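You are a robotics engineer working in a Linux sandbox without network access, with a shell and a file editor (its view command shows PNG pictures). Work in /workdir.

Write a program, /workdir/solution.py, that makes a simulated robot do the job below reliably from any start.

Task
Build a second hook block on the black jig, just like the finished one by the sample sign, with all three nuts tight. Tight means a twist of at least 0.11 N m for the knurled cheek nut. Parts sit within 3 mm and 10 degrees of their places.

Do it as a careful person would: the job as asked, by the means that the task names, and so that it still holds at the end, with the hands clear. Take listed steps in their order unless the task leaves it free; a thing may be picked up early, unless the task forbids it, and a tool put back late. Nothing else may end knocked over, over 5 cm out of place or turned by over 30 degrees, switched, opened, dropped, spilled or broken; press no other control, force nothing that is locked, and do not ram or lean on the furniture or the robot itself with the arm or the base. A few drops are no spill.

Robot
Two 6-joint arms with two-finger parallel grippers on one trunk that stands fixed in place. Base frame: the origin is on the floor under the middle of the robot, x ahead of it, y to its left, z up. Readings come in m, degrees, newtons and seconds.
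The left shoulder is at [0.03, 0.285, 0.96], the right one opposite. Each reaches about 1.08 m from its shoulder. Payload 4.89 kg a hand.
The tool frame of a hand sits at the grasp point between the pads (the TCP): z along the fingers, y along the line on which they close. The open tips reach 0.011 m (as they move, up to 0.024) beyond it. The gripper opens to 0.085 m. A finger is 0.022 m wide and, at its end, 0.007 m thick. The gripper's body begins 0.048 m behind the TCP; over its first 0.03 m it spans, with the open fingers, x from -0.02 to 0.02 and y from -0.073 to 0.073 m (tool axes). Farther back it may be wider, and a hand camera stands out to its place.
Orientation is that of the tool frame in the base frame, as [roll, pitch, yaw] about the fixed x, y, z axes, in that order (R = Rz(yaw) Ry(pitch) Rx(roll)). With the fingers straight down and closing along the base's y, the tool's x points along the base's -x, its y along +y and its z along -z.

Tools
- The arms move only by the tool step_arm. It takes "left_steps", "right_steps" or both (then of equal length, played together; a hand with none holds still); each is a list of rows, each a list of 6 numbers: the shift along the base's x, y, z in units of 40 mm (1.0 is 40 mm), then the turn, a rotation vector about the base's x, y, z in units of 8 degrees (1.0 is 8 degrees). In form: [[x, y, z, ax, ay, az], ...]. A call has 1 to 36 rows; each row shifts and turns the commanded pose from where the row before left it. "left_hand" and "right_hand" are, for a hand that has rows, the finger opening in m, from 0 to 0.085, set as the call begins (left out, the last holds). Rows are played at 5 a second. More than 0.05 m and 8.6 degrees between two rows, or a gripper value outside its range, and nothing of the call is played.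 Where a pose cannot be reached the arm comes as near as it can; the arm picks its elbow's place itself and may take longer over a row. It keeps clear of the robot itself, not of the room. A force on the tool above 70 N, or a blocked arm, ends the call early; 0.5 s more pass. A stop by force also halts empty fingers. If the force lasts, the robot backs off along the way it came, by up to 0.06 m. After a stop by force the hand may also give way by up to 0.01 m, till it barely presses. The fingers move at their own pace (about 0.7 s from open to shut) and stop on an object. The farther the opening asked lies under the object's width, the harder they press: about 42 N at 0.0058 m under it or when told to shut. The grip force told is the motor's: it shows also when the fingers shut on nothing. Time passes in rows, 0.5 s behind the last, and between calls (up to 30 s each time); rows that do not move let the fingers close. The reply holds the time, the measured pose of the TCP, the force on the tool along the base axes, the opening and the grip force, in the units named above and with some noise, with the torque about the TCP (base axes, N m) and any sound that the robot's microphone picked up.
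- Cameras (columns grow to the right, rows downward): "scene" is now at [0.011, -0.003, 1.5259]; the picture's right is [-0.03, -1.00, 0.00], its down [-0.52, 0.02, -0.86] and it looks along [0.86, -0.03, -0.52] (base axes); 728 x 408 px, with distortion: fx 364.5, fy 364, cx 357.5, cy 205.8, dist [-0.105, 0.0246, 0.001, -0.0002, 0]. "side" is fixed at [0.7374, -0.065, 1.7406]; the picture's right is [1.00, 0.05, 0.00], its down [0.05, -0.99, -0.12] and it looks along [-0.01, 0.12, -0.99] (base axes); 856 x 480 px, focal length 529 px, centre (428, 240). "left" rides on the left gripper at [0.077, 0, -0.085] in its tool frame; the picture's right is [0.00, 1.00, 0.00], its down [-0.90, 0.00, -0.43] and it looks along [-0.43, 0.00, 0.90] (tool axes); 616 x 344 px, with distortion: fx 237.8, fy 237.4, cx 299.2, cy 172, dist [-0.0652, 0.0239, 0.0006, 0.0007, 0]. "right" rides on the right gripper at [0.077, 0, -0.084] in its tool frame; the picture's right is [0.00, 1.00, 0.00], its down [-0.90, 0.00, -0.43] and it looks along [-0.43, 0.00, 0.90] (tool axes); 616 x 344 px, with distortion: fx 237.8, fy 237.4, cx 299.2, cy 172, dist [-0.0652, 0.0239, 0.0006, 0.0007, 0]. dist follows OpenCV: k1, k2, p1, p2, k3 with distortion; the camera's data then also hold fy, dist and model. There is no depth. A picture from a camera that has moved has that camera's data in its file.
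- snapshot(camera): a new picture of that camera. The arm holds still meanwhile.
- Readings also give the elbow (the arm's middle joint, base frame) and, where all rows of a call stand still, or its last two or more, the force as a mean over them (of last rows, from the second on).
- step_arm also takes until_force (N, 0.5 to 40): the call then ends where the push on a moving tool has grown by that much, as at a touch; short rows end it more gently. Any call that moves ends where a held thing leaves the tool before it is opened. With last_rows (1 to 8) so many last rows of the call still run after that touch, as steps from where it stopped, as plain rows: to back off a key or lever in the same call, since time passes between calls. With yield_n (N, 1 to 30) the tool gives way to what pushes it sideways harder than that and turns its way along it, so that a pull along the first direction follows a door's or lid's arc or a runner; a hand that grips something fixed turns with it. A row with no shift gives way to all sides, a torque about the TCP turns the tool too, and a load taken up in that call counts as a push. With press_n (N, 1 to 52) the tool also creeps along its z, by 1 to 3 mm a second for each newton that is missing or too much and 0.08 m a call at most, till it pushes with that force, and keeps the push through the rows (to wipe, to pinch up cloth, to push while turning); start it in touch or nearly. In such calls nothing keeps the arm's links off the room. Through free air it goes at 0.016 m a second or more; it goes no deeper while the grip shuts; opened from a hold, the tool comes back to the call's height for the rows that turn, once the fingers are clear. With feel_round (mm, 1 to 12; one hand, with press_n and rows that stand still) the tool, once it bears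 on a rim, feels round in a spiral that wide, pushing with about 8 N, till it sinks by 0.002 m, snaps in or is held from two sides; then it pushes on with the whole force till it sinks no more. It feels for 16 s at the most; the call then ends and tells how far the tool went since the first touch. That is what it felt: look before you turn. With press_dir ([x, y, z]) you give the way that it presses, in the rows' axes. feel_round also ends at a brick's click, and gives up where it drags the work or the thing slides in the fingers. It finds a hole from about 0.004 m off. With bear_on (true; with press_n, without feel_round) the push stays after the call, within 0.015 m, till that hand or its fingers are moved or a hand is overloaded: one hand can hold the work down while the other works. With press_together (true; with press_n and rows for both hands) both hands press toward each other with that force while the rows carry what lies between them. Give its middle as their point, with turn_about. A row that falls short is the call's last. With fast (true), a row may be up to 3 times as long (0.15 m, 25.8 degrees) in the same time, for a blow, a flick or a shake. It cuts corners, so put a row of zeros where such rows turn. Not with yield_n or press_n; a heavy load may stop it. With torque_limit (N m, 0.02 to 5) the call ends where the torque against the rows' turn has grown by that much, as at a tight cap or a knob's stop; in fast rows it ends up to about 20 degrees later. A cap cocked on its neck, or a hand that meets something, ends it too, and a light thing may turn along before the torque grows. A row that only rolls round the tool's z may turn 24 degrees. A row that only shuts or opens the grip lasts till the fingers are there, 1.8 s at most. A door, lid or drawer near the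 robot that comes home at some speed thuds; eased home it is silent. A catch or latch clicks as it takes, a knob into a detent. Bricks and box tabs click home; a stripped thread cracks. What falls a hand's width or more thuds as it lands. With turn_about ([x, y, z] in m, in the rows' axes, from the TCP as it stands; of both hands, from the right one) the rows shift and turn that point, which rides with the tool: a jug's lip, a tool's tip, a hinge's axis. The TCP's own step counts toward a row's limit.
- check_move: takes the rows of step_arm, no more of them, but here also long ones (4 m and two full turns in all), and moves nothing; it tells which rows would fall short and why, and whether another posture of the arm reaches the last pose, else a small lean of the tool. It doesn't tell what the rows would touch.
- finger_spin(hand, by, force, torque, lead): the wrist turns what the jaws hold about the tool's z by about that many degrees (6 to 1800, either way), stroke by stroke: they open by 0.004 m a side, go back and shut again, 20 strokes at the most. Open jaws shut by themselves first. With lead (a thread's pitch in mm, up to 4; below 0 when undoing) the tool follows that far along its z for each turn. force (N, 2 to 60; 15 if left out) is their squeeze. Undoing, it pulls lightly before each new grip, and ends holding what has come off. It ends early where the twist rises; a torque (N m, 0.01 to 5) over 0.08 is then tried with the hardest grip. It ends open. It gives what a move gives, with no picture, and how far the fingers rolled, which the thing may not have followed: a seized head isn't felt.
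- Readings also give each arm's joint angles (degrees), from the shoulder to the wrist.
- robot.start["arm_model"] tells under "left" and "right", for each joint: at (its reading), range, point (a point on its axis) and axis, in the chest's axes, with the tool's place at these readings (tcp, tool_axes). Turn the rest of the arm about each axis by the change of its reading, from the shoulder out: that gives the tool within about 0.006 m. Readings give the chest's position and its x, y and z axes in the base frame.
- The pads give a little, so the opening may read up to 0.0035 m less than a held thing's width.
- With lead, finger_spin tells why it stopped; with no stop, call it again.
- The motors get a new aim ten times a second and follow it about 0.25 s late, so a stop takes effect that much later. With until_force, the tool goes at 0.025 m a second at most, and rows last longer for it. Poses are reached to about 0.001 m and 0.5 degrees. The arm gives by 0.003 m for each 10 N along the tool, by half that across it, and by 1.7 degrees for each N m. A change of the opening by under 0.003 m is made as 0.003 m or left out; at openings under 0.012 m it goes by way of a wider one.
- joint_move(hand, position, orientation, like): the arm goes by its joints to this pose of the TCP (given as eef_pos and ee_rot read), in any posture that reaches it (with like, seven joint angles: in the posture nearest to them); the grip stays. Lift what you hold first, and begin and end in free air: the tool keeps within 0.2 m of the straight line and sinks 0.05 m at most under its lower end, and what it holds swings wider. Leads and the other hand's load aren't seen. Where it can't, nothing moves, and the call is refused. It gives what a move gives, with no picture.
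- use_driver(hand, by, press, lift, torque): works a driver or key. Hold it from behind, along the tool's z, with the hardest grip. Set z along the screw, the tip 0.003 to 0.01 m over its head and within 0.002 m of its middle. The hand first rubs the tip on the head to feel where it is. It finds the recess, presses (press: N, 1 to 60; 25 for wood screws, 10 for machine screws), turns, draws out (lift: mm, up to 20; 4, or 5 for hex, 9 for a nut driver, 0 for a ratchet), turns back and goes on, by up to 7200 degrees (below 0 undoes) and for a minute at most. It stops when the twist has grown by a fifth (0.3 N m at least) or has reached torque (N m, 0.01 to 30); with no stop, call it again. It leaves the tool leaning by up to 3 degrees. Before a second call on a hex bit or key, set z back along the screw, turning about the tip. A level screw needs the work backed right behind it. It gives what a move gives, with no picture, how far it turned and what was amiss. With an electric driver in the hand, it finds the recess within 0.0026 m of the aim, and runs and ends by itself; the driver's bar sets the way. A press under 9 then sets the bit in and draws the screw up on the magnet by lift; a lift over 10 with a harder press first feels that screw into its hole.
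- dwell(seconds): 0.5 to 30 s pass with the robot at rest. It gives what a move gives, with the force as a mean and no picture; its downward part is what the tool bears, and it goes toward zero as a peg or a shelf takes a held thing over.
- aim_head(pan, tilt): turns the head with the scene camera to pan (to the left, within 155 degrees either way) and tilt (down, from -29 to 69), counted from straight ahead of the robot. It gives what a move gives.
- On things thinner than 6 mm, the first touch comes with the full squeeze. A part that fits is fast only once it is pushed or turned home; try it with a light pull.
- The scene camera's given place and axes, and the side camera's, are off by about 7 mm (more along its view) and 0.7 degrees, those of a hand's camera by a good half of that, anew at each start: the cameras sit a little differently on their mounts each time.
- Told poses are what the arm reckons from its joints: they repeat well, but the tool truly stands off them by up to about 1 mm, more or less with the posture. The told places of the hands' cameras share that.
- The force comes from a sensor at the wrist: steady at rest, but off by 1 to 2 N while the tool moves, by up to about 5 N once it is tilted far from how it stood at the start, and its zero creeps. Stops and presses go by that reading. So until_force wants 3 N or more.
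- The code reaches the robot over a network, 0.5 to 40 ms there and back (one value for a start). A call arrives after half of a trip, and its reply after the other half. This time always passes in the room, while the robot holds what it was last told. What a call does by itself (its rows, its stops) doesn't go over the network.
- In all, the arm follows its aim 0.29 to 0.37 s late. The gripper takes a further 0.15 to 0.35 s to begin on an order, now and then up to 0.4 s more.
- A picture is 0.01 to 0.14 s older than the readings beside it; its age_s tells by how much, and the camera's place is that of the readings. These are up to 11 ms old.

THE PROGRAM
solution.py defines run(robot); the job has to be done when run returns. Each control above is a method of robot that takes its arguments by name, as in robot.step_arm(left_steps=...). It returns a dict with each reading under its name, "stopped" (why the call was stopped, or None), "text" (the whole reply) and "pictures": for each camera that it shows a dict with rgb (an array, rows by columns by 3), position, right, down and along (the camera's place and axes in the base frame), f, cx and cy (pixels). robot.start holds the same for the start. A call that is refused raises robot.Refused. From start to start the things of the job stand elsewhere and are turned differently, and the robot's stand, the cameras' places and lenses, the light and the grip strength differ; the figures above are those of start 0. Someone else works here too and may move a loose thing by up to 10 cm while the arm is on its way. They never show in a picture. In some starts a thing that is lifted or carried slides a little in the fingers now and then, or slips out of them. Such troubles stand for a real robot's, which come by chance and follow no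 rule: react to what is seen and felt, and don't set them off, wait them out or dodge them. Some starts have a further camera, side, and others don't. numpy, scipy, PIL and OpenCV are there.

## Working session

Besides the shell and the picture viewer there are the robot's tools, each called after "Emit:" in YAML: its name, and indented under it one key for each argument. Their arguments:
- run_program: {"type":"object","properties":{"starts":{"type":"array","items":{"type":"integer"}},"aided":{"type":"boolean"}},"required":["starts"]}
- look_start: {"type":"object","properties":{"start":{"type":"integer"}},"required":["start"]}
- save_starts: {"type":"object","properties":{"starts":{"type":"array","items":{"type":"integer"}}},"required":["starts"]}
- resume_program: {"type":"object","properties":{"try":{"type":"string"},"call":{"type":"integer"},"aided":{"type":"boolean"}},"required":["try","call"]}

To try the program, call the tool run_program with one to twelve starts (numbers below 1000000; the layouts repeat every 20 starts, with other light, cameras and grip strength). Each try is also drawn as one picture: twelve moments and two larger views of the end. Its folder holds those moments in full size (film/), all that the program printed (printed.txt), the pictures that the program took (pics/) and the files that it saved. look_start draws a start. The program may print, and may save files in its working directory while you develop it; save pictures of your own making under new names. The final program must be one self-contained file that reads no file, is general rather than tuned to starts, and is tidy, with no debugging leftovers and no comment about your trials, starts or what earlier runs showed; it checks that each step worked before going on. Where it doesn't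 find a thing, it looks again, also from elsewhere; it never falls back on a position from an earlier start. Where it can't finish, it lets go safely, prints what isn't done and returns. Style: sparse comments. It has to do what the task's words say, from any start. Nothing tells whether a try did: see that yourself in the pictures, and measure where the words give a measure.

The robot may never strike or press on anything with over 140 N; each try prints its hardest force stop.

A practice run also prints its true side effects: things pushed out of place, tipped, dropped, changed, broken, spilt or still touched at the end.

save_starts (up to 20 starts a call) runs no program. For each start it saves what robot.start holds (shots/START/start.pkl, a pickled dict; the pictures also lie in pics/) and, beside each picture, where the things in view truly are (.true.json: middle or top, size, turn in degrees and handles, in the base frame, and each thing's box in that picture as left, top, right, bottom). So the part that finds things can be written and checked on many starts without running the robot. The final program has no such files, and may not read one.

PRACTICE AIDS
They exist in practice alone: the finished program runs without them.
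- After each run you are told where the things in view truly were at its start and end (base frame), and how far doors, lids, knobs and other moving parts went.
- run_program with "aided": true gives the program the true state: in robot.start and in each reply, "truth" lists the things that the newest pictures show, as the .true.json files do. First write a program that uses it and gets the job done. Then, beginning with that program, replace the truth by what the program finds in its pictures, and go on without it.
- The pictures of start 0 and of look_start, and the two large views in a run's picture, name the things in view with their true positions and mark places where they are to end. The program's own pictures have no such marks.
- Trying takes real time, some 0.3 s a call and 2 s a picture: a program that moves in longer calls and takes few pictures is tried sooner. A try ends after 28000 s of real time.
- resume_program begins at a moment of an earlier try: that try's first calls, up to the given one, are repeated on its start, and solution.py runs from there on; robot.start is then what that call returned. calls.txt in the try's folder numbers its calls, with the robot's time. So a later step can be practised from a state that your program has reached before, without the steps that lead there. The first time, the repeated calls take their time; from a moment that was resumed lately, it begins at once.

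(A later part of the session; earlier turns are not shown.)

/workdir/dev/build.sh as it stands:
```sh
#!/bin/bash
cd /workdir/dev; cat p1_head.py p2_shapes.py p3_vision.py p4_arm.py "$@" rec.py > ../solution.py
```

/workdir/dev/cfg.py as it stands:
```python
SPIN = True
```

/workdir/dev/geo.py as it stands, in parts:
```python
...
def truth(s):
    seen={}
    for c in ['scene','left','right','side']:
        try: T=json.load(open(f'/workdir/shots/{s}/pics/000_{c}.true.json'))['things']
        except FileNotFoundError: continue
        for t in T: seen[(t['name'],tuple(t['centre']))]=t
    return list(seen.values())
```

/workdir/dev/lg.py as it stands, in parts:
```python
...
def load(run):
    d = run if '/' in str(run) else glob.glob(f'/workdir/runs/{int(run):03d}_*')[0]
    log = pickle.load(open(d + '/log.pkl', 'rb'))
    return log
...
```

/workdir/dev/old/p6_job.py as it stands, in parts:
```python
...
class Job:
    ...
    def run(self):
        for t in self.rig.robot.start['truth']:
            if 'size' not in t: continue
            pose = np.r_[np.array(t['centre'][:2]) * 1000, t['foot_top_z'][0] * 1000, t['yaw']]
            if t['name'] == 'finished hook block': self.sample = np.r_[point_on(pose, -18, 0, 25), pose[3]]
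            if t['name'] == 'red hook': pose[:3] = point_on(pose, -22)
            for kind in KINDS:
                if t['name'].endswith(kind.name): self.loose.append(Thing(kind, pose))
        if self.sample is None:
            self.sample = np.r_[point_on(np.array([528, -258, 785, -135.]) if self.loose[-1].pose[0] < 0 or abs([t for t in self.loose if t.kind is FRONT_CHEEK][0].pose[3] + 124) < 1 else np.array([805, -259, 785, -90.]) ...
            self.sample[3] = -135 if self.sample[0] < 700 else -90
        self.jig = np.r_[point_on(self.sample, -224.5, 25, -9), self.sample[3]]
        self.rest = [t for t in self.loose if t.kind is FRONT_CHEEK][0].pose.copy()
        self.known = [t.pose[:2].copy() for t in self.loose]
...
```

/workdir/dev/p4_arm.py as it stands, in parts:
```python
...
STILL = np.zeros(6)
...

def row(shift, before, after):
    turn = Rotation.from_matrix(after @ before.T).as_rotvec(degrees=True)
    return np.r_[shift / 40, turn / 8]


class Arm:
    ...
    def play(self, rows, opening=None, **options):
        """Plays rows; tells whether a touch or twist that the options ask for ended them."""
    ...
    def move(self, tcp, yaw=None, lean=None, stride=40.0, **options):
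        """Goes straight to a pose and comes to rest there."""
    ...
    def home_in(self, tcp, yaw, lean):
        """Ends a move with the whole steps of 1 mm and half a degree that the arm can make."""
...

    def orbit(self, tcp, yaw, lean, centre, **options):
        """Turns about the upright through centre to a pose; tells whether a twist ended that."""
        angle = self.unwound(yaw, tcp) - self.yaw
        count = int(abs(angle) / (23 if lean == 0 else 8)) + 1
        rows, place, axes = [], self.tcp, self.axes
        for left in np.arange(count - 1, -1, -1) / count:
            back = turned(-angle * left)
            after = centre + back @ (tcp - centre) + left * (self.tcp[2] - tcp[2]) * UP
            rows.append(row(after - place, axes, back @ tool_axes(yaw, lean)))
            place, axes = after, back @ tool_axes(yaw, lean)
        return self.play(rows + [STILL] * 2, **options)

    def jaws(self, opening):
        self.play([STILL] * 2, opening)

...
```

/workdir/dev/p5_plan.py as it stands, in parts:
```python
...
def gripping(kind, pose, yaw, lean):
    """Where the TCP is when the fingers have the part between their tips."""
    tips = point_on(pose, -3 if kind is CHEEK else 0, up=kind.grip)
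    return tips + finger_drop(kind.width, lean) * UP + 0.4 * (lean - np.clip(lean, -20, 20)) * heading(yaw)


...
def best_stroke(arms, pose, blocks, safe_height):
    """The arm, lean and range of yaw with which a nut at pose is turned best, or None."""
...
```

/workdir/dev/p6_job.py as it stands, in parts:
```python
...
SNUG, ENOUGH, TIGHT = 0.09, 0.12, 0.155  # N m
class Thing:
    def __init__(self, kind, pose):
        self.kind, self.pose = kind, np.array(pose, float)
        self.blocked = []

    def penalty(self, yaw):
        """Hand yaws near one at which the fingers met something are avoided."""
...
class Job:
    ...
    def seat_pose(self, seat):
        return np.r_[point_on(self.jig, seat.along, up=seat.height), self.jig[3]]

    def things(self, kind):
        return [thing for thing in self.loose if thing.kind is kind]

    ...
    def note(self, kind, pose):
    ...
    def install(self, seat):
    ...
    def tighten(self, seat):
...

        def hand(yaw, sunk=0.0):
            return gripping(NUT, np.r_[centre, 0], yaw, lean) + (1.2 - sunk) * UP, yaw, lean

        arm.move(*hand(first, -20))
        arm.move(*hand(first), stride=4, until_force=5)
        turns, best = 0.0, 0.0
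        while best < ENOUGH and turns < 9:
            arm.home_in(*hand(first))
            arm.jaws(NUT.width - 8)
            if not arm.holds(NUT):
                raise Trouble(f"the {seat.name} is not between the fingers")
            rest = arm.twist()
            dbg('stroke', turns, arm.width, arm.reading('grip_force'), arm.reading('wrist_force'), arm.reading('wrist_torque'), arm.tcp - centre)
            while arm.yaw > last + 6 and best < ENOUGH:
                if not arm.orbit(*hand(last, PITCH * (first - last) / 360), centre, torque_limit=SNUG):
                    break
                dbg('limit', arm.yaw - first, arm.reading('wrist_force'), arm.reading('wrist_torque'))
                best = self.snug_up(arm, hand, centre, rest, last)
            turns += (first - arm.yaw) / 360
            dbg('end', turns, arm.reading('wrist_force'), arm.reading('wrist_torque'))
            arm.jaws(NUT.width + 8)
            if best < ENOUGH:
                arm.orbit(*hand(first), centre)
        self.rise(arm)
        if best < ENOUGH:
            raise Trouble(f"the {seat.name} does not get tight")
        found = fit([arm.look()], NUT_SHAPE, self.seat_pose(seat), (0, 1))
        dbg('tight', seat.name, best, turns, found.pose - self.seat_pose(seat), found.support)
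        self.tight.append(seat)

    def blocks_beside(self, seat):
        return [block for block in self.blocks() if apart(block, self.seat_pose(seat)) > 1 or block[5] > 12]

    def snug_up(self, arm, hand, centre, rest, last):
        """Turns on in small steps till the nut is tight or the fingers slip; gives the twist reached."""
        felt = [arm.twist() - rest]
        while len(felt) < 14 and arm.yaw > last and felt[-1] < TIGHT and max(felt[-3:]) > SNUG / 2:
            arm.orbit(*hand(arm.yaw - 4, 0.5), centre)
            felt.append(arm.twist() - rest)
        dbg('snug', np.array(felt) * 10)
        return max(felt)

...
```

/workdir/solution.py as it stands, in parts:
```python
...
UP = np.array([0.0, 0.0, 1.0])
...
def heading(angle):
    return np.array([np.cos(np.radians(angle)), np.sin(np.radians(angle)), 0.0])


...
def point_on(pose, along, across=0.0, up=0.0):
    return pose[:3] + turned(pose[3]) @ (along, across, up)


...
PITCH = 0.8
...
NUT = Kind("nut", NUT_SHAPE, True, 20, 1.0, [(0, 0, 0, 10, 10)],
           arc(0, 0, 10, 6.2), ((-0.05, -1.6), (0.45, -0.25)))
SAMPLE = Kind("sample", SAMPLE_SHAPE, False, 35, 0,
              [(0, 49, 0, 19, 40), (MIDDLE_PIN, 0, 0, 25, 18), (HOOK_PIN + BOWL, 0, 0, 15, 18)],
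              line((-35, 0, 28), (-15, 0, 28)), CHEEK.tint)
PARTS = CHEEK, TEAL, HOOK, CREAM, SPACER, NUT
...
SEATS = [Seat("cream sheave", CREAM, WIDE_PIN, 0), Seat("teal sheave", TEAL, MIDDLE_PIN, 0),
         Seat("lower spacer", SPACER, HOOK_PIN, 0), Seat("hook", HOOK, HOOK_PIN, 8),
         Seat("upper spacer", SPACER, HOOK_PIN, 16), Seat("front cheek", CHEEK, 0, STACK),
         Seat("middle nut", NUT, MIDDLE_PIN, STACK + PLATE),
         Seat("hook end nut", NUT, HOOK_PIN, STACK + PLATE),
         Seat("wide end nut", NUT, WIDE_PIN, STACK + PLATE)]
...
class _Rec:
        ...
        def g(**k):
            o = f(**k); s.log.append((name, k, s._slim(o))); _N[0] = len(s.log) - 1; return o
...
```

```bash
cd /workdir; grep -h "fine\|shut" runs/014_start3/dbg.txt | head -9 | cut -c1-150; cd dev; python3 - <<'E'
s=open('p4_arm.py').read()
a=s.index('    def orbit(self'); b=s.index('    def jaws(self')
s=s[:a]+'''    def orbit(self, angle, **options):
        """Screws the hand along the upright between its finger tips; tells whether a twist ended that."""
        count = int(abs(angle) / (23 if abs(self.lean) < 2 else 8)) + 1
        yaws, radius = self.yaw + angle * np.arange(count + 1) / count, overhang(self.lean)
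        rows = [np.r_[(radius * (heading(end) - heading(start)) + PITCH * (end - start) / 360 * UP) / 40,
                      0, 0, (end - start) / 8] for start, end in zip(yaws, yaws[1:])]
        return self.play(rows + [STILL] * 2, **options)

'''+s[b:]
s=s.replace('''def row(shift''','''def overhang(lean):
    """How far the TCP of a leaning hand stands beside the point that it grips."""
    return 0.4 * (lean - np.clip(lean, -20, 20))


def row(shift''')
open('p4_arm.py','w').write(s)
s=open('p5_plan.py').read()
s=s.replace("0.4 * (lean - np.clip(lean, -20, 20)) * heading(yaw)","overhang(lean) * heading(yaw)")
open('p5_plan.py','w').write(s)
s=open('p6_job.py').read()
s=s.replace('''        def hand(yaw, sunk=0.0):
            return gripping(NUT, np.r_[centre, 0], yaw, lean) + (1.2 - sunk) * UP, yaw, lean

        arm.move(*hand(first, -20))
        arm.move(*hand(first), stride=4, until_force=5)
''','''        tcp = gripping(NUT, np.r_[centre, 0], first, lean) + 1.2 * UP
        arm.move(tcp + 20 * UP, first, lean)
        arm.move(tcp, first, lean, stride=4, until_force=5)
''')
s=s.replace("arm.home_in(*hand(first))","arm.home_in(tcp, first, lean)")
s=s.replace("arm.orbit(*hand(last, PITCH * (first - last) / 360), centre, torque_limit=SNUG)","arm.orbit(last - arm.yaw, torque_limit=SNUG)")
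s=s.replace("self.snug_up(arm, hand, centre, rest, last)","self.snug_up(arm, rest, last)").replace("def snug_up(self, arm, hand, centre, rest, last)","def snug_up(self, arm, rest, last)")
s=s.replace("arm.orbit(*hand(first), centre)","arm.orbit(first - arm.yaw)").replace("arm.orbit(*hand(arm.yaw - 4, 0.5), centre)","arm.orbit(-4)")
s=s.replace("        self.blocked = []\n\n    def penalty","        self.raised, self.blocked = 0.0, []\n\n    def penalty")
open('p6_job.py','w').write(s)
E
./build.sh p5_plan.py p6_job.py cfg.py; cd ..
cat > /tmp/a.py <<'E'
import sys,pickle,glob,time; sys.path.insert(0,'/workdir'); sys.path.insert(0,'/workdir/dev'); sys.path.insert(0,'/tmp')
from solution import *
import solution, geo
solution.dbg=lambda *a:0
NAMES={'finished hook block':SAMPLE,**{k.name:k for k in PARTS}}
for s in range(20):
    class R: start=pickle.load(open(f'/workdir/shots/{s}/start.pkl','rb'))
    j=Job(R); out=[]; T=[]
    for t in geo.truth(s):
        if 'size' not in t: continue
        pose = np.r_[np.array(t['centre'][:2]) * 1000, t['foot_top_z'][0] * 1000, t['yaw']]
        if t['name'] == 'red hook': pose[:3] = point_on(pose, -22)
        if t['name'] == 'finished hook block': j.jig=np.r_[point_on(pose,-242.5,25,16),pose[3]]; pose[:3] = point_on(pose, -18); j.sample=pose; continue
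        for n,kind in NAMES.items():
            if t['name'].endswith(n): T.append((kind,pose))
    if j.jig is None: continue
    for k,p in T: j.note(k,p)
    j.stale=False
    def pick(t,g): j.loose.remove(t); out.append(f'{g.arm.name[0]}{g.lean}/{g.yaw%360:.0f}')
    j.pick=pick; j.put=lambda *a:0; j.is_seated=lambda *a:True; j.set_down=lambda p:out.append('staged')
    for a in j.rig.arms: a.look=lambda:0
    t=time.time()
    for seat in SEATS:
        try:
            if not j.things(seat.kind): out.append('-'); j.done.append(seat)
            else: j.install(seat)
        except Trouble as e: out.append(repr(e)[:60]); j.done.append(seat)
        if seat.kind is NUT:
            k=best_stroke(j.rig.arms, j.seat_pose(seat), j.blocks_beside(seat), j.safe_height); out.append(f'<{k.arm.name[0]}{k.lean}:{k.first-k.last:.0f}>')
    print(s,' '.join(out),round(time.time()-t,1))
E
python3 /tmp/a.py
```

```text
[4] shut 0 [754.4, -135.8, 827.5] 193.8 19.6 24.3 [-0.3, 1.1, -0.5] -0.04  469.0
[5] fine [754.3, -135.6, 827.5] 190.3 20.0 24.5 [-0.4, 0.7, 0.2] 0.12  470.2
[6] fine [754.0, -136.0, 827.6] 186.3 20.0 24.8 [-1.2, 2.7, -0.1] 0.12  471.5
[7] fine [753.9, -135.8, 827.6] 182.3 20.0 24.8 [-0.5, 1.5, -0.3] 0.09  472.8
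[8] fine [753.9, -135.7, 827.5] 178.0 19.6 25.2 [0.2, 0.4, 0.0] 0.12  474.1
[9] fine [753.9, -135.7, 827.5] 174.3 19.6 24.3 [-0.1, 0.2, -0.2] 0.14  475.3
[10] fine [753.9, -135.7, 827.5] 170.5 19.6 25.1 [-0.3, 0.4, -0.2] 0.16  476.6
[11] fine [754.0, -135.7, 827.5] 166.2 20.0 25.1 [0.0, 0.2, -0.2] 0.16  477.9
[12] fine [753.9, -135.9, 827.8] 162.1 20.0 25.1 [0.0, 3.2, 0.1] 0.12  479.1
0 l8/180 l16/165 r8/210 r0/233 r16/225 r0/287 r0/195 <r0:320> r0/180 <r0:320> r8/255 <r5:152> 2.3
1 l16/180 l16/165 r8/195 l-32/111 l24/165 r32/278 r16/195 <r20:100> r8/195 <r15:120> r24/180 <l20:112> 3.0
2 l0/165 l8/165 l0/180 l0/181 l8/180 r0/246 l0/150 <l0:320> r0/195 <r0:320> r0/240 <l0:320> 2.1
3 r0/195 l16/165 l0/165 r0/222 l0/165 r0/230 r0/195 <r0:320> r0/180 <r0:320> r0/165 <r0:320> 2.3
4 l0/165 l0/165 r0/195 l0/239 l0/180 r0/226 l0/150 <l0:320> r0/195 <r0:320> r0/210 <l0:320> 2.3
5 l0/180 l0/180 r0/195 l0/180 l0/180 r0/219 l0/150 <l0:320> r0/195 <r0:320> r0/195 <l0:320> 2.2
7 l0/180 l0/180 l0/180 l0/120 l0/195 l0/229 l0/165 <l0:320> r0/210 <l0:320> l0/150 <l0:320> 2.2
9 l0/165 l0/180 l0/180 l0/84 l0/180 r0/216 r0/210 <l0:320> l0/150 <l0:320> r0/210 <l0:320> 2.3
10 l0/165 l0/180 r0/210 l0/128 l0/180 r0/209 l0/150 <l0:320> l0/150 <l0:320> r0/210 <l0:320> 2.3
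11 l0/180 l0/165 r0/210 l0/185 l0/180 r0/230 r0/210 <l0:320> r0/210 <l0:320> l0/165 <l0:320> 2.3
12 l0/180 l0/180 r0/210 l0/187 l0/180 r0/227 r0/210 <l0:320> l0/150 <l0:320> l0/150 <l0:320> 2.2
13 l0/180 l0/180 l0/180 l0/156 l0/165 l0/87 l0/165 <l0:320> l0/165 <l0:320> l0/150 <l0:320> 2.0
14 l0/180 l0/180 l0/180 l0/163 l0/165 r0/229 l0/150 <l0:320> l0/150 <l0:320> r0/195 <l0:320> 2.2
15 l0/180 l0/180 r0/210 l0/125 l0/180 r0/230 r0/210 <l0:320> r0/210 <l0:320> r0/210 <l0:320> 2.1
16 l8/165 l16/165 r0/195 l0/211 l0/180 r0/241 r0/195 <l0:320> l0/150 <r0:320> r0/195 <l0:320> 2.3
17 r0/210 l0/195 l0/180 l0/242 l0/180 l0/231 r0/210 <l0:320> r0/210 <l0:320> l0/165 <l0:320> 2.3
18 l8/150 l32/165 staged l0/165 r0/210 r0/91 l8/165 r0/235 r0/195 <r0:320> r0/195 <r0:320> r0/195 <r0:320> 2.6
19 r0/210 l0/180 r0/210 l0/146 l0/180 r0/212 r0/210 <l0:320> r0/195 <l0:320> l0/165 <l0:320> 2.2
```

Emit:
run_program:
  starts: [20,21,26,28,31,32]

```text
start 20: the program ran to its end; ended at 10097 s after 7649 calls; force stops 0; side effects: none; picture: runs/015_start20/film.png
truly, at the start (base frame, m): small cream sheave middle [0.853, 0.284, 0.772], turned -164.0 degrees; large teal sheave middle [0.905, 0.078, 0.772], turned 29.0 degrees; hook spacer middle [0.801, 0.146, 0.764], turned -151.0 degrees; red hook middle [0.733, 0.145, 0.764], turned 73.0 degrees; hook spacer middle [0.822, 0.185, 0.764], turned -27.0 degrees; front cheek middle [0.784, -0.004, 0.77], turned -73.0 degrees; knurled cheek nut middle [0.874, -0.188, 0.765], turned -73.0 degrees; knurled cheek nut middle [0.769, -0.205, 0.765], turned 35.0 degrees; knurled cheek nut middle [0.76, -0.282, 0.765], turned -33.0 degrees; finished hook block middle [0.855, -0.309, 0.779], turned -90.0 degrees
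truly, at the end (base frame, m): small cream sheave middle [0.871, -0.026, 0.791], turned 149.0 degrees; large teal sheave middle [0.873, -0.071, 0.79], turned 169.0 degrees; hook spacer middle [0.874, -0.126, 0.781], turned -160.0 degrees; red hook middle [0.879, -0.146, 0.788], turned -79.0 degrees; hook spacer middle [0.875, -0.126, 0.797], turned 28.0 degrees; front cheek middle [0.873, -0.074, 0.803], turned -87.0 degrees; knurled cheek nut middle [0.874, -0.188, 0.765], turned -73.0 degrees; knurled cheek nut middle [0.874, -0.072, 0.81], turned 38.0 degrees; knurled cheek nut middle [0.876, -0.126, 0.808], turned -94.0 degrees
truly, parts that move: zero button slides from 0 (shut) to 3 (open) mm: -0 at the start, -0 to -0 on the way, -0 at the end; tachometer spindle turns from 0 (shut) to 360 (open) degrees: -0 at the start, -0 to -0 on the way, -0 at the end; tachometer pointer turns from 0 (shut) to 270 (open) degrees: 0 at the start, 0 to 0 on the way, 0 at the end; kitchen scale tare button slides from 0 (shut) to 2 (open) mm: -0 at the start, -0 to -0 on the way, -0 at the end; smooth black clockwork motor drive shaft turns from 0 (shut) to 360 (open) degrees: 0 at the start, 0 to 0 on the way, 0 at the end; electric motor reversing lever turns from 0 (shut) to 28 (open) degrees: 0 at the start, 0 to 0 on the way, 0 at the end; crackle black clockwork motor drive shaft turns from 0 (shut) to 360 (open) degrees: 0 at the start, 0 to 0 on the way, 0 at the end; outer terminal nut turns from 0 (shut) to 360 (open) degrees: -0 at the start, -0 to -0 on the way, -0 at the end
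[67] the teal sheave has been moved
[889] the hook end nut does not get tight
[2278] the hook end nut does not get tight
[3658] the hook end nut does not get tight
[5045] the hook end nut does not get tight
[6460] the hook end nut does not get tight
[7646] stopped in row 6 (right hand): the held thing left the tool; the comma
Not finished: stopped in row 6 (right hand): the held thing left the tool; the commanded pose is now the measured one; wide end nut not fitted; hook end nut not tight
cpu 79.4

start 21: the program ran to its end; ended at 575 s after 295 calls; force stops 0; side effects: none; picture: runs/015_start21/film.png
truly, at the start (base frame, m): small cream sheave middle [0.802, 0.266, 0.772], turned 156.0 degrees; large teal sheave middle [0.942, 0.249, 0.772], turned -145.0 degrees; hook spacer middle [0.764, 0.067, 0.764], turned 101.0 degrees; red hook middle [0.768, 0.202, 0.764], turned 91.0 degrees; hook spacer middle [0.882, 0.147, 0.764], turned -32.0 degrees; front cheek middle [0.848, 0.024, 0.77], turned -82.0 degrees; knurled cheek nut middle [0.778, -0.071, 0.765], turned -93.0 degrees; knurled cheek nut middle [0.864, -0.112, 0.765], turned 128.0 degrees; knurled cheek nut middle [0.816, -0.309, 0.765], turned -43.0 degrees; cheek rest middle [0.849, 0.02, 0.764], turned -82.0 degrees
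truly, at the end (base frame, m): small cream sheave middle [0.93, 0.031, 0.788], turned 126.0 degrees; large teal sheave middle [1.012, 0.196, 0.772], turned -58.0 degrees; hook spacer middle [0.764, 0.067, 0.764], turned 101.0 degrees; red hook middle [0.768, 0.202, 0.764], turned 91.0 degrees; hook spacer middle [0.882, 0.147, 0.764], turned -32.0 degrees; front cheek middle [0.848, 0.024, 0.77], turned -82.0 degrees; knurled cheek nut middle [0.778, -0.071, 0.765], turned -93.0 degrees; knurled cheek nut middle [0.864, -0.112, 0.765], turned 128.0 degrees; knurled cheek nut middle [0.816, -0.309, 0.765], turned -43.0 degrees
truly, parts that move: zero button slides from 0 (shut) to 3 (open) mm: -0 at the start, -0 to -0 on the way, -0 at the end; tachometer spindle turns from 0 (shut) to 360 (open) degrees: -0 at the start, -0 to -0 on the way, -0 at the end; tachometer pointer turns from 0 (shut) to 270 (open) degrees: 0 at the start, 0 to 0 on the way, 0 at the end; kitchen scale tare button slides from 0 (shut) to 2 (open) mm: -0 at the start, -0 to -0 on the way, -0 at the end; electric motor reversing lever turns from 0 (shut) to 28 (open) degrees: 0 at the start, 0 to 0 on the way, 0 at the end; smooth black clockwork motor winding square turns from 0 (shut) to -360 (open) degrees: 0 at the start, 0 to 0 on the way, 0 at the end; smooth black clockwork motor drive shaft turns from 0 (shut) to 360 (open) degrees: 0 at the start, 0 to 0 on the way, 0 at the end
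[43] the cream sheave is not where it was seen
[66] the cream sheave is not where it was seen
[89] the cream sheave is not where it was seen
[143] stopped in row 4 (left hand): the held thing left the tool; the comman
[171] the bench was not felt where it was seen
[202] the bench was not felt where it was seen
[232] the teal sheave has been moved
[262] the teal sheave has been moved
[292] the teal sheave has been moved
Not finished: the teal sheave has been moved; teal sheave not fitted; lower spacer not fitted; hook not fitted; upper spacer not fitted; front cheek not fitted; middle nut not fitted; hook end nut not fitted; wide end nut not fitted
cpu 166.5

start 26: the program ran to its end; ended at 1250 s after 730 calls; force stops 0; side effects: none; picture: runs/015_start26/film.png
truly, at the start (base frame, m): small cream sheave middle [0.877, 0.018, 0.772], turned -78.0 degrees; large teal sheave middle [0.901, 0.103, 0.772], turned -102.0 degrees; hook spacer middle [0.633, -0.228, 0.764], turned -106.0 degrees; red hook middle [0.775, 0.104, 0.764], turned 60.0 degrees; hook spacer middle [0.853, 0.149, 0.764], turned 142.0 degrees; front cheek middle [0.66, 0.017, 0.77], turned -124.0 degrees; knurled cheek nut middle [0.628, -0.101, 0.765], turned -114.0 degrees; knurled cheek nut middle [0.531, -0.16, 0.765], turned -141.0 degrees; knurled cheek nut middle [0.459, -0.146, 0.765], turned 5.0 degrees; kitchen scale tare button middle [0.561, -0.406, 0.779], slid to -0.0 (shut 0.0, open 0.002); kitchen scale middle [0.661, -0.428, 0.769], turned -135.0 degrees; sample sign middle [0.58, -0.304, 0.773], turned -135.0 degrees; cheek rest middle [0.658, 0.014, 0.764], turned -124.0 degrees; broken mainspring middle [0.674, -0.29, 0.764], turned -135.0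 degrees; finished hook block middle [0.528, -0.257, 0.779], turned -135.0 degrees; zero button middle [0.782, -0.28, 0.783], slid to -0.0 (shut 0.0, open 0.003)
truly, at the end (base frame, m): small cream sheave middle [0.747, -0.051, 0.791], turned -34.0 degrees; large teal sheave middle [0.728, -0.093, 0.791], turned -54.0 degrees; hook spacer middle [0.705, -0.142, 0.782], turned -45.0 degrees; red hook middle [0.719, -0.159, 0.787], turned -52.0 degrees; hook spacer middle [0.707, -0.143, 0.798], turned -95.0 degrees; front cheek middle [0.729, -0.096, 0.804], turned -114.0 degrees; knurled cheek nut middle [0.628, -0.101, 0.765], turned -114.0 degrees; knurled cheek nut middle [0.709, -0.144, 0.809], turned 156.0 degrees; knurled cheek nut middle [0.731, -0.095, 0.81], turned 27.0 degrees; kitchen scale tare button middle [0.561, -0.406, 0.779], slid to -0.0 (shut 0.0, open 0.002); finished hook block middle [0.528, -0.257, 0.779], turned -135.0 degrees; sample sign middle [0.58, -0.304, 0.773], turned -135.0 degrees; kitchen scale middle [0.661, -0.428, 0.769], turned -135.0 degrees; broken mainspring middle [0.674, -0.29, 0.764], turned -135.0 degrees; zero button middle [0.782, -0.28, 0.783], slid to -0.0 (shut 0.0, open 0.003)
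truly, parts that move: kitchen scale tare button slides from 0 (shut) to 2 (open) mm: -0 at the start, -0 to -0 on the way, -0 at the end; zero button slides from 0 (shut) to 3 (open) mm: -0 at the start, -0 to -0 on the way, -0 at the end; tachometer spindle turns from 0 (shut) to 360 (open) degrees: -0 at the start, -0 to -0 on the way, -0 at the end; tachometer pointer turns from 0 (shut) to 270 (open) degrees: 0 at the start, 0 to 0 on the way, 0 at the end
[492] stopped in row 1 (right hand): the held thing left the tool; the comma
[636] the hook end nut is not between the fingers
[659] the jig was not found
[682] the jig was not found
[705] the jig was not found
[728] the jig was not found
Not finished: the jig was not found; wide end nut not fitted; hook end nut not tight
cpu 118.9

start 28: the program ran to its end; ended at 3491 s after 2385 calls; force stops 0; side effects: none; picture: runs/015_start28/film.png
truly, at the start (base frame, m): small cream sheave middle [0.794, 0.216, 0.772], turned 170.0 degrees; large teal sheave middle [0.747, 0.143, 0.772], turned 127.0 degrees; hook spacer middle [0.877, 0.174, 0.764], turned 123.0 degrees; red hook middle [0.69, 0.291, 0.764], turned -109.0 degrees; hook spacer middle [0.735, 0.21, 0.764], turned -135.0 degrees; front cheek middle [0.749, -0.003, 0.77], turned -85.0 degrees; knurled cheek nut middle [0.724, -0.104, 0.765], turned 177.0 degrees; knurled cheek nut middle [0.692, -0.174, 0.765], turned -52.0 degrees; knurled cheek nut middle [0.669, -0.238, 0.765], turned -39.0 degrees; finished hook block middle [0.805, -0.259, 0.779], turned -90.0 degrees
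truly, at the end (base frame, m): small cream sheave middle [0.853, 0.034, 0.792], turned -85.0 degrees; large teal sheave middle [0.842, -0.011, 0.791], turned 142.0 degrees; hook spacer middle [0.829, -0.063, 0.781], turned 180.0 degrees; red hook middle [0.85, -0.063, 0.789], turned 0.0 degrees; hook spacer middle [0.829, -0.064, 0.796], turned -90.0 degrees; front cheek middle [0.841, -0.013, 0.804], turned -104.0 degrees; knurled cheek nut middle [0.841, -0.011, 0.81], turned 168.0 degrees; knurled cheek nut middle [0.829, -0.064, 0.807], turned -105.0 degrees; knurled cheek nut middle [0.669, -0.238, 0.765], turned -39.0 degrees
truly, parts that move: zero button slides from 0 (shut) to 3 (open) mm: -0 at the start, -0 to -0 on the way, -0 at the end; tachometer spindle turns from 0 (shut) to 360 (open) degrees: -0 at the start, -0 to -0 on the way, -0 at the end; tachometer pointer turns from 0 (shut) to 270 (open) degrees: 0 at the start, 0 to 0 on the way, 0 at the end; kitchen scale tare button slides from 0 (shut) to 2 (open) mm: -0 at the start, -0 to -0 on the way, -0 at the end; smooth black clockwork motor winding square turns from 0 (shut) to -360 (open) degrees: 0 at the start, 0 to 0 on the way, 0 at the end
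[46] the cream sheave has been moved
[634] the middle nut does not get tight
[1588] the middle nut does not get tight
[2268] stopped in row 2 (right hand): the held thing left the tool; the comma
[2291] the jig was not found
[2314] the jig was not found
[2337] the jig was not found
[2360] the jig was not found
[2383] the jig was not found
Not finished: the jig was not found; wide end nut not fitted; hook end nut not tight
cpu 165.6

start 31: the program ran to its end; ended at 2265 s after 1502 calls; force stops 0; side effects: none; picture: runs/015_start31/film.png
truly, at the start (base frame, m): small cream sheave middle [0.636, 0.174, 0.772], turned 120.0 degrees; large teal sheave middle [0.781, 0.098, 0.772], turned 2.0 degrees; hook spacer middle [0.601, 0.04, 0.764], turned 40.0 degrees; red hook middle [0.746, 0.253, 0.764], turned -15.0 degrees; hook spacer middle [0.895, 0.23, 0.764], turned 80.0 degrees; front cheek middle [0.688, 0.135, 0.77], turned -130.0 degrees; knurled cheek nut middle [0.571, 0.076, 0.765], turned 142.0 degrees; knurled cheek nut middle [0.492, -0.009, 0.765], turned 48.0 degrees; knurled cheek nut middle [0.529, 0.097, 0.765], turned 137.0 degrees; finished hook block middle [0.492, -0.151, 0.779], turned -135.0 degrees; sample sign middle [0.545, -0.198, 0.773], turned -135.0 degrees; broken mainspring middle [0.639, -0.183, 0.764], turned -135.0 degrees; kitchen scale tare button middle [0.526, -0.3, 0.779], slid to -0.0 (shut 0.0, open 0.002); pinned back cheek middle [0.682, 0.003, 0.793], turned -135.0 degrees; zero button middle [0.746, -0.173, 0.783], slid to -0.0 (shut 0.0, open 0.003); iron assembly jig middle [0.682, 0.003, 0.769], turned -135.0 degrees
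truly, at the end (base frame, m): small cream sheave middle [0.679, 0.058, 0.79], turned -140.0 degrees; large teal sheave middle [0.664, 0.015, 0.79], turned 83.0 degrees; hook spacer middle [0.645, -0.035, 0.782], turned 163.0 degrees; red hook middle [0.666, -0.042, 0.787], turned -17.0 degrees; hook spacer middle [0.647, -0.036, 0.798], turned -117.0 degrees; front cheek middle [0.665, 0.013, 0.803], turned -109.0 degrees; knurled cheek nut middle [0.649, -0.037, 0.808], turned 26.0 degrees; knurled cheek nut middle [0.666, 0.014, 0.81], turned 70.0 degrees; knurled cheek nut middle [0.616, 0.063, 0.765], turned 133.0 degrees; kitchen scale tare button middle [0.526, -0.3, 0.779], slid to -0.0 (shut 0.0, open 0.002); kitchen scale middle [0.626, -0.322, 0.769], turned -135.0 degrees; sample sign middle [0.545, -0.198, 0.773], turned -135.0 degrees; finished hook block middle [0.492, -0.151, 0.779], turned -135.0 degrees; broken mainspring middle [0.639, -0.183, 0.764], turned -135.0 degrees; cheek rest middle [0.686, 0.132, 0.764], turned -130.0 degrees; zero button middle [0.746, -0.173, 0.783], slid to -0.0 (shut 0.0, open 0.003)
truly, parts that move: kitchen scale tare button slides from 0 (shut) to 2 (open) mm: -0 at the start, -0 to -0 on the way, -0 at the end; zero button slides from 0 (shut) to 3 (open) mm: -0 at the start, -0 to -0 on the way, -0 at the end; tachometer spindle turns from 0 (shut) to 360 (open) degrees: -0 at the start, -0 to -0 on the way, -0 at the end; tachometer pointer turns from 0 (shut) to 270 (open) degrees: 0 at the start, 0 to 0 on the way, 0 at the end; electric motor reversing lever turns from 0 (shut) to 28 (open) degrees: 0 at the start, 0 to 0 on the way, 0 at the end; smooth black clockwork motor winding square turns from 0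 (shut) to -360 (open) degrees: 0 at the start, 0 to 0 on the way, 0 at the end; speed knob turns from 0 (shut) to 270 (open) degrees: 0 at the start, 0 to 0 on the way, 0 at the end; power switch slides from 0 (shut) to 12 (open) mm: 0 at the start, 0 to 0 on the way, 0 at the end
[173] stopped in row 7 (right hand): the held thing left the tool; the comma
[601] the middle nut does not get tight
[1395] stopped in row 5 (left hand): the held thing left the tool; the comman
[1416] the jig was not found
[1437] the jig was not found
[1458] the jig was not found
[1479] the jig was not found
[1500] the jig was not found
Not finished: the jig was not found; wide end nut not fitted
cpu 147.6

start 32: the program ran to its end; ended at 7749 s after 5638 calls; force stops 0; side effects: none; picture: runs/015_start32/film.png
truly, at the start (base frame, m): small cream sheave middle [0.626, 0.233, 0.772], turned 47.0 degrees; large teal sheave middle [0.869, 0.294, 0.772], turned 46.0 degrees; hook spacer middle [0.774, 0.226, 0.764], turned -102.0 degrees; red hook middle [0.704, 0.367, 0.764], turned -13.0 degrees; hook spacer middle [0.544, 0.052, 0.764], turned -60.0 degrees; front cheek middle [0.626, 0.136, 0.77], turned -133.0 degrees; knurled cheek nut middle [0.518, 0.025, 0.765], turned -151.0 degrees; knurled cheek nut middle [0.493, 0.071, 0.765], turned -88.0 degrees; knurled cheek nut middle [0.419, 0.036, 0.765], turned -33.0 degrees; zero button middle [0.746, -0.103, 0.783], slid to -0.0 (shut 0.0, open 0.003); broken mainspring middle [0.639, -0.113, 0.764], turned -135.0 degrees; hand tachometer middle [0.763, -0.092, 0.772], turned 33.0 degrees; sample sign middle [0.544, -0.127, 0.773], turned -135.0 degrees; finished hook block middle [0.492, -0.081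, 0.779], turned -135.0 degrees; pinned back cheek middle [0.682, 0.074, 0.793], turned -135.0 degrees; kitchen scale middle [0.626, -0.251, 0.769], turned -135.0 degrees
truly, at the end (base frame, m): small cream sheave middle [0.714, 0.108, 0.788], turned -117.0 degrees; large teal sheave middle [0.682, 0.074, 0.788], turned -108.0 degrees; hook spacer middle [0.645, 0.034, 0.796], turned 61.0 degrees; red hook middle [0.663, 0.025, 0.787], turned -28.0 degrees; hook spacer middle [0.645, 0.035, 0.78], turned 17.0 degrees; front cheek middle [0.681, 0.073, 0.801], turned -133.0 degrees; knurled cheek nut middle [0.518, 0.025, 0.765], turned -151.0 degrees; knurled cheek nut middle [0.682, 0.074, 0.808], turned -87.0 degrees; knurled cheek nut middle [0.419, 0.036, 0.765], turned -33.0 degrees; kitchen scale tare button middle [0.526, -0.229, 0.779], slid to -0.0 (shut 0.0, open 0.002); kitchen scale middle [0.626, -0.251, 0.769], turned -135.0 degrees; sample sign middle [0.544, -0.127, 0.773], turned -135.0 degrees; finished hook block middle [0.492, -0.081, 0.779], turned -135.0 degrees; cheek rest middle [0.623, 0.133, 0.764], turned -133.0 degrees; broken mainspring middle [0.639, -0.113, 0.764], turned -135.0 degrees
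truly, parts that move: zero button slides from 0 (shut) to 3 (open) mm: -0 at the start, -0 to -0 on the way, -0 at the end; kitchen scale tare button slides from 0 (shut) to 2 (open) mm: -0 at the start, -0 to -0 on the way, -0 at the end; tachometer spindle turns from 0 (shut) to 360 (open) degrees: -0 at the start, -0 to -0 on the way, -0 at the end; tachometer pointer turns from 0 (shut) to 270 (open) degrees: 0 at the start, 0 to 0 on the way, 0 at the end; electric motor reversing lever turns from 0 (shut) to 28 (open) degrees: 0 at the start, 0 to 0 on the way, 0 at the end; smooth black clockwork motor winding square turns from 0 (shut) to -360 (open) degrees: 0 at the start, 0 to 0 on the way, 0 at the end
[111] the teal sheave does not go onto its pin
[219] the spacer has been moved
[744] the middle nut does not get tight
[1744] the middle nut does not get tight
[2714] the middle nut does not get tight
[3691] the middle nut does not get tight
[4652] the middle nut does not get tight
[5636] the middle nut does not get tight
Not finished: the middle nut does not get tight; hook end nut not fitted; wide end nut not fitted; middle nut not tight
cpu 103.7
```

```bash
cd /workdir; for s in 26 20; do echo == $s; sed -n '/plan middle nut/,$p' runs/015_start$s/dbg.txt | cut -c1-170 | head -62; done
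```

```text
== 26
[165] === plan middle nut 10.56 right (np.float64(195.0), 0) 0.0
[167] found nut 0.96 [458.86, -145.72, 759.14, 0.0] 0.97 eye [9.7, 1.05, -174.31]
[172] close [-0.89, -0.36, -0.01] 0.5
[173] touch 759.61 759.14
[176] gripped 19.5 27.9 top [-0.32, -0.12, 25.76] held [-1.12, -0.3, 25.76] 0.0 0.73
[179] held 19.5 [0.42, 0.14, 0.01] 0.0 0.78
[179] jig 0.55 [716.28, -102.76, 775.14, 225.34] 0.71
[181] over 0 0 [-0.38, 0.27, -11.9] -0.0
[182] sunk 5.5 [-0.37, 0.12, -5.5] [-0.1, 0.2, 1.0]
[185] seated? middle nut 0 [1.18, 0.54, 5.0, 0.0] 0.65 True
[185] === stroke middle nut right 0 355.29 35.29
[187] jig 0.57 [716.73, -102.6, 775.14, 225.36] 0.7
[191] stroke 0.0 19.5 28.7 [0.3, 0.0, -0.1] [0.01, 0.06, 0.02] [-0.04, 0.28, 26.26]
[192] end 0.89 [0.1, 0.6, 3.3] [-0.04, 0.06, 0.03]
[197] stroke 0.89 20.0 28.6 [0.4, 0.3, -0.3] [0.0, 0.08, 0.0] [-0.14, -0.22, 25.56]
[198] end 1.78 [0.1, 0.3, -0.2] [-0.02, 0.03, -0.01]
[202] stroke 1.78 20.0 28.9 [0.3, 0.9, -0.3] [-0.1, 0.06, 0.0] [-0.14, -0.22, 26.16]
[203] end 2.67 [-0.2, 0.0, 2.6] [0.0, 0.02, 0.03]
[207] stroke 2.67 19.5 28.1 [0.6, -0.4, -0.5] [0.08, 0.11, -0.01] [0.06, -0.02, 25.96]
[208] end 3.56 [-0.3, 0.7, 2.2] [-0.06, -0.05, 0.01]
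[212] stroke 3.56 19.5 29.0 [-0.5, -0.1, 0.0] [0.05, 0.0, 0.01] [-0.04, -0.22, 25.76]
[213] end 4.45 [0.7, 0.7, -0.6] [-0.11, 0.02, -0.01]
[217] stroke 4.45 20.0 29.1 [-0.3, 0.4, -0.4] [-0.03, -0.02, 0.01] [0.16, -0.02, 26.46]
[218] end 5.34 [0.7, 0.0, 3.0] [0.06, 0.1, 0.02]
[222] stroke 5.34 20.0 29.2 [0.7, 0.1, 0.4] [0.02, 0.11, -0.01] [-0.14, -0.22, 25.76]
[223] limit -224.99 [0.3, -1.4, -0.6] [0.18, 0.08, -0.11]
[224] snug -0.9
[225] limit -232.39 [0.0, -0.2, -0.2] [0.04, 0.03, -0.08]
[226] snug -0.4
[227] limit -241.29 [0.1, -0.1, 0.4] [0.02, 0.1, -0.06]
[228] snug -0.3
[229] limit -248.49 [0.1, -0.7, -0.1] [0.08, 0.04, -0.08]
[230] snug -0.5
[231] limit -255.49 [0.1, -0.3, 0.0] [0.07, 0.03, -0.13]
[232] snug -1.0
[233] limit -261.99 [0.0, -0.9, 0.0] [0.14, 0.05, -0.12]
[234] snug -1.0
[235] limit -267.19 [-0.8, -0.1, -0.5] [0.0, -0.03, -0.11]
[236] snug -0.7
[237] limit -275.19 [0.4, 0.2, -0.3] [-0.05, 0.11, -0.12]
[238] snug -1.0
[239] limit -282.79 [0.3, -0.2, -0.2] [0.02, 0.09, -0.08]
[240] snug -0.5
[241] limit -293.19 [0.4, -0.6, 0.2] [0.03, 0.12, -0.07]
[242] snug -0.4
[243] limit -299.19 [0.9, 0.1, -0.1] [0.02, 0.13, -0.12]
[244] snug -0.3
[245] limit -306.29 [-0.1, 0.2, -1.0] [-0.02, 0.01, -0.13]
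[246] snug -1.2
[247] limit -311.19 [0.2, 0.1, 0.3] [0.02, 0.06, -0.16]
[248] snug -1.3
[249] limit -315.29 [0.3, 0.7, 0.1] [-0.07, 0.06, -0.13]
[250] snug -1.3
[250] end 6.21 [0.1, 0.5, 0.1] [-0.06, 0.04, -0.14]
[254] stroke 6.21 19.5 28.7 [0.0, 0.3, -0.3] [-0.03, 0.0, 0.0] [0.16, -0.42, 26.26]
[255] limit -5.99 [1.0, 0.2, -0.2] [-0.02, 0.11, -0.07]
[256] snug -0.5
[257] limit -15.79 [0.4, 0.3, 0.1] [-0.04, 0.07, -0.09]
[258] snug -0.6
[259] limit -22.59 [0.1, -0.4, -0.3] [0.07, 0.02, -0.1]
[260] snug -0.7
[261] limit -32.19 [0.2, 0.3, -0.4] [-0.02, 0.05, -0.12]
== 20
[199] === plan middle nut 14.81 right (np.float64(195.0), 0) 0.0
[201] found nut 0.77 [768.63, -204.95, 760.03, 0.0] 0.54 eye [10.61, 5.37, -172.34]
[204] close [-0.09, 0.71, -0.0] 0.7
[205] touch 759.47 760.03
[208] gripped 20.0 20.6 top [0.53, -0.59, 24.77] held [0.29, 0.22, 24.77] 0.0 0.71
[211] held 20.0 [0.43, 0.35, -0.01] 0.0 0.73
[211] jig 0.46 [880.0, -65.35, 776.03, 270.69] 0.68
[213] over 0 0 [-0.24, 0.17, -12.01] 0.1
[214] sunk 5.21 [0.06, -0.31, -5.21] [0.5, 0.7, 1.3]
[217] seated? middle nut 0 [0.22, 0.1, 5.0, 0.0] 0.77 True
[217] === stroke middle nut right 0 354.89 34.89
[219] jig 0.43 [880.3, -65.5, 776.03, 270.75] 0.67
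[224] stroke 0.0 20.0 20.7 [0.3, -2.4, 1.1] [-0.14, 0.12, 0.0] [0.32, -0.4, 26.07]
[225] end 0.89 [-0.6, -3.1, 2.3] [-0.05, 0.16, -0.02]
[229] stroke 0.89 19.7 20.8 [0.1, -2.5, 0.7] [-0.26, 0.03, -0.03] [-0.18, -0.1, 26.07]
[230] end 1.78 [0.0, -2.7, 2.5] [-0.07, 0.16, 0.0]
[234] stroke 1.78 19.7 20.9 [0.4, -2.4, 0.6] [-0.11, 0.15, -0.01] [-0.28, 0.1, 26.37]
[235] end 2.67 [-0.2, -1.6, 3.7] [-0.19, 0.02, 0.01]
[239] stroke 2.67 20.0 21.2 [-0.5, -2.7, 0.9] [-0.08, 0.03, -0.02] [-0.48, -0.1, 25.67]
[240] end 3.55 [-0.7, -2.4, 2.4] [-0.1, 0.11, 0.02]
[244] stroke 3.55 20.0 21.1 [-0.3, -2.5, 0.5] [-0.11, 0.06, 0.0] [-0.48, -0.1, 25.87]
[245] end 4.44 [-0.6, -2.2, 1.7] [-0.09, 0.17, -0.01]
[250] stroke 4.44 20.0 20.8 [1.0, 0.9, 0.3] [-0.1, 0.17, -0.01] [-0.38, -0.2, 26.17]
[251] end 5.33 [0.3, 1.0, 3.1] [-0.13, 0.1, -0.03]
[255] stroke 5.33 19.7 20.6 [0.4, 0.6, 0.5] [-0.07, 0.08, -0.02] [0.22, -0.2, 26.07]
[256] limit -229.49 [1.3, 0.4, 0.8] [-0.07, 0.06, -0.14]
[257] snug -1.1
[258] limit -237.59 [1.5, 0.6, 0.4] [-0.08, 0.18, -0.13]
[259] snug -0.8
[260] limit -242.19 [1.0, 0.7, 0.3] [-0.08, 0.09, -0.07]
[261] snug -0.2
[262] limit -247.99 [0.7, 0.2, 0.4] [-0.01, 0.04, -0.09]
[263] snug -0.4
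[264] limit -257.19 [0.4, 0.8, 0.2] [-0.12, -0.01, -0.16]
[265] snug -1.2
[266] limit -264.59 [0.6, 0.0, 0.3] [-0.02, 0.13, -0.09]
[267] snug -0.1
[268] limit -271.99 [0.5, 0.1, 0.5] [-0.05, 0.07, -0.14]
[269] snug -0.8
[270] limit -277.69 [0.6, 0.0, 1.0] [-0.02, 0.08, -0.12]
[271] snug -0.6
[272] limit -283.79 [1.2, 0.3, 0.4] [-0.04, 0.17, -0.09]
[273] snug -0.1
[274] limit -288.29 [0.7, 0.1, 0.2] [-0.02, 0.06, -0.07]
[291] snug [0.5, 1.5, 1.2, 0.7, 0.2, 0.6, 1.0, 1.1, 0.9]
[291] end 6.22 [1.5, 1.0, -0.1] [-0.07, 0.07, 0.07]
[294] tight middle nut 0.15 6.22 [-0.66, -0.58, 0.0, 0.0] 0.62
[294] === plan hook end nut 11.67 right (np.float64(180.0), 0) 0.0
[296] found nut 0.67 [759.33, -281.99, 760.03, 0.0] 0.55 eye [8.64, 5.5, -172.86]
[300] close [-0.35, 0.56, 0.0] 0.61
[301] touch 759.61 760.03
[304] gripped 19.7 21.1 top [0.6, -0.29, 24.47] held [0.49, 0.51, 24.47] 0.0 0.69
[307] held 19.7 [0.0, -0.1, -0.0] 0.0 0.69
[307] jig 0.61 [879.19, -65.44, 776.03, 269.62] 0.69
[309] over 0 0 [0.51, -0.4, -12.2] 0.0
[310] sunk 4.9 [0.2, -0.4, -4.9] [0.3, 0.7, 0.9]
[313] seated? hook end nut 0 [0.28, -0.21, 5.0, 0.0] 0.69 True
[313] === stroke hook end nut right 0 351.45 31.45
[315] jig 0.62 [879.45, -65.41, 776.03, 269.76] 0.66
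[319] stroke 0.0 20.0 20.3 [0.3, 0.9, 0.3] [-0.12, 0.06, -0.02] [0.07, -0.29, 26.17]
[320] end 0.89 [0.6, 1.1, 3.6] [-0.15, 0.11, -0.01]
[324] stroke 0.89 19.7 20.9 [0.5, 0.9, 0.8] [-0.12, 0.11, -0.02] [-0.13, -0.19, 26.77]
```

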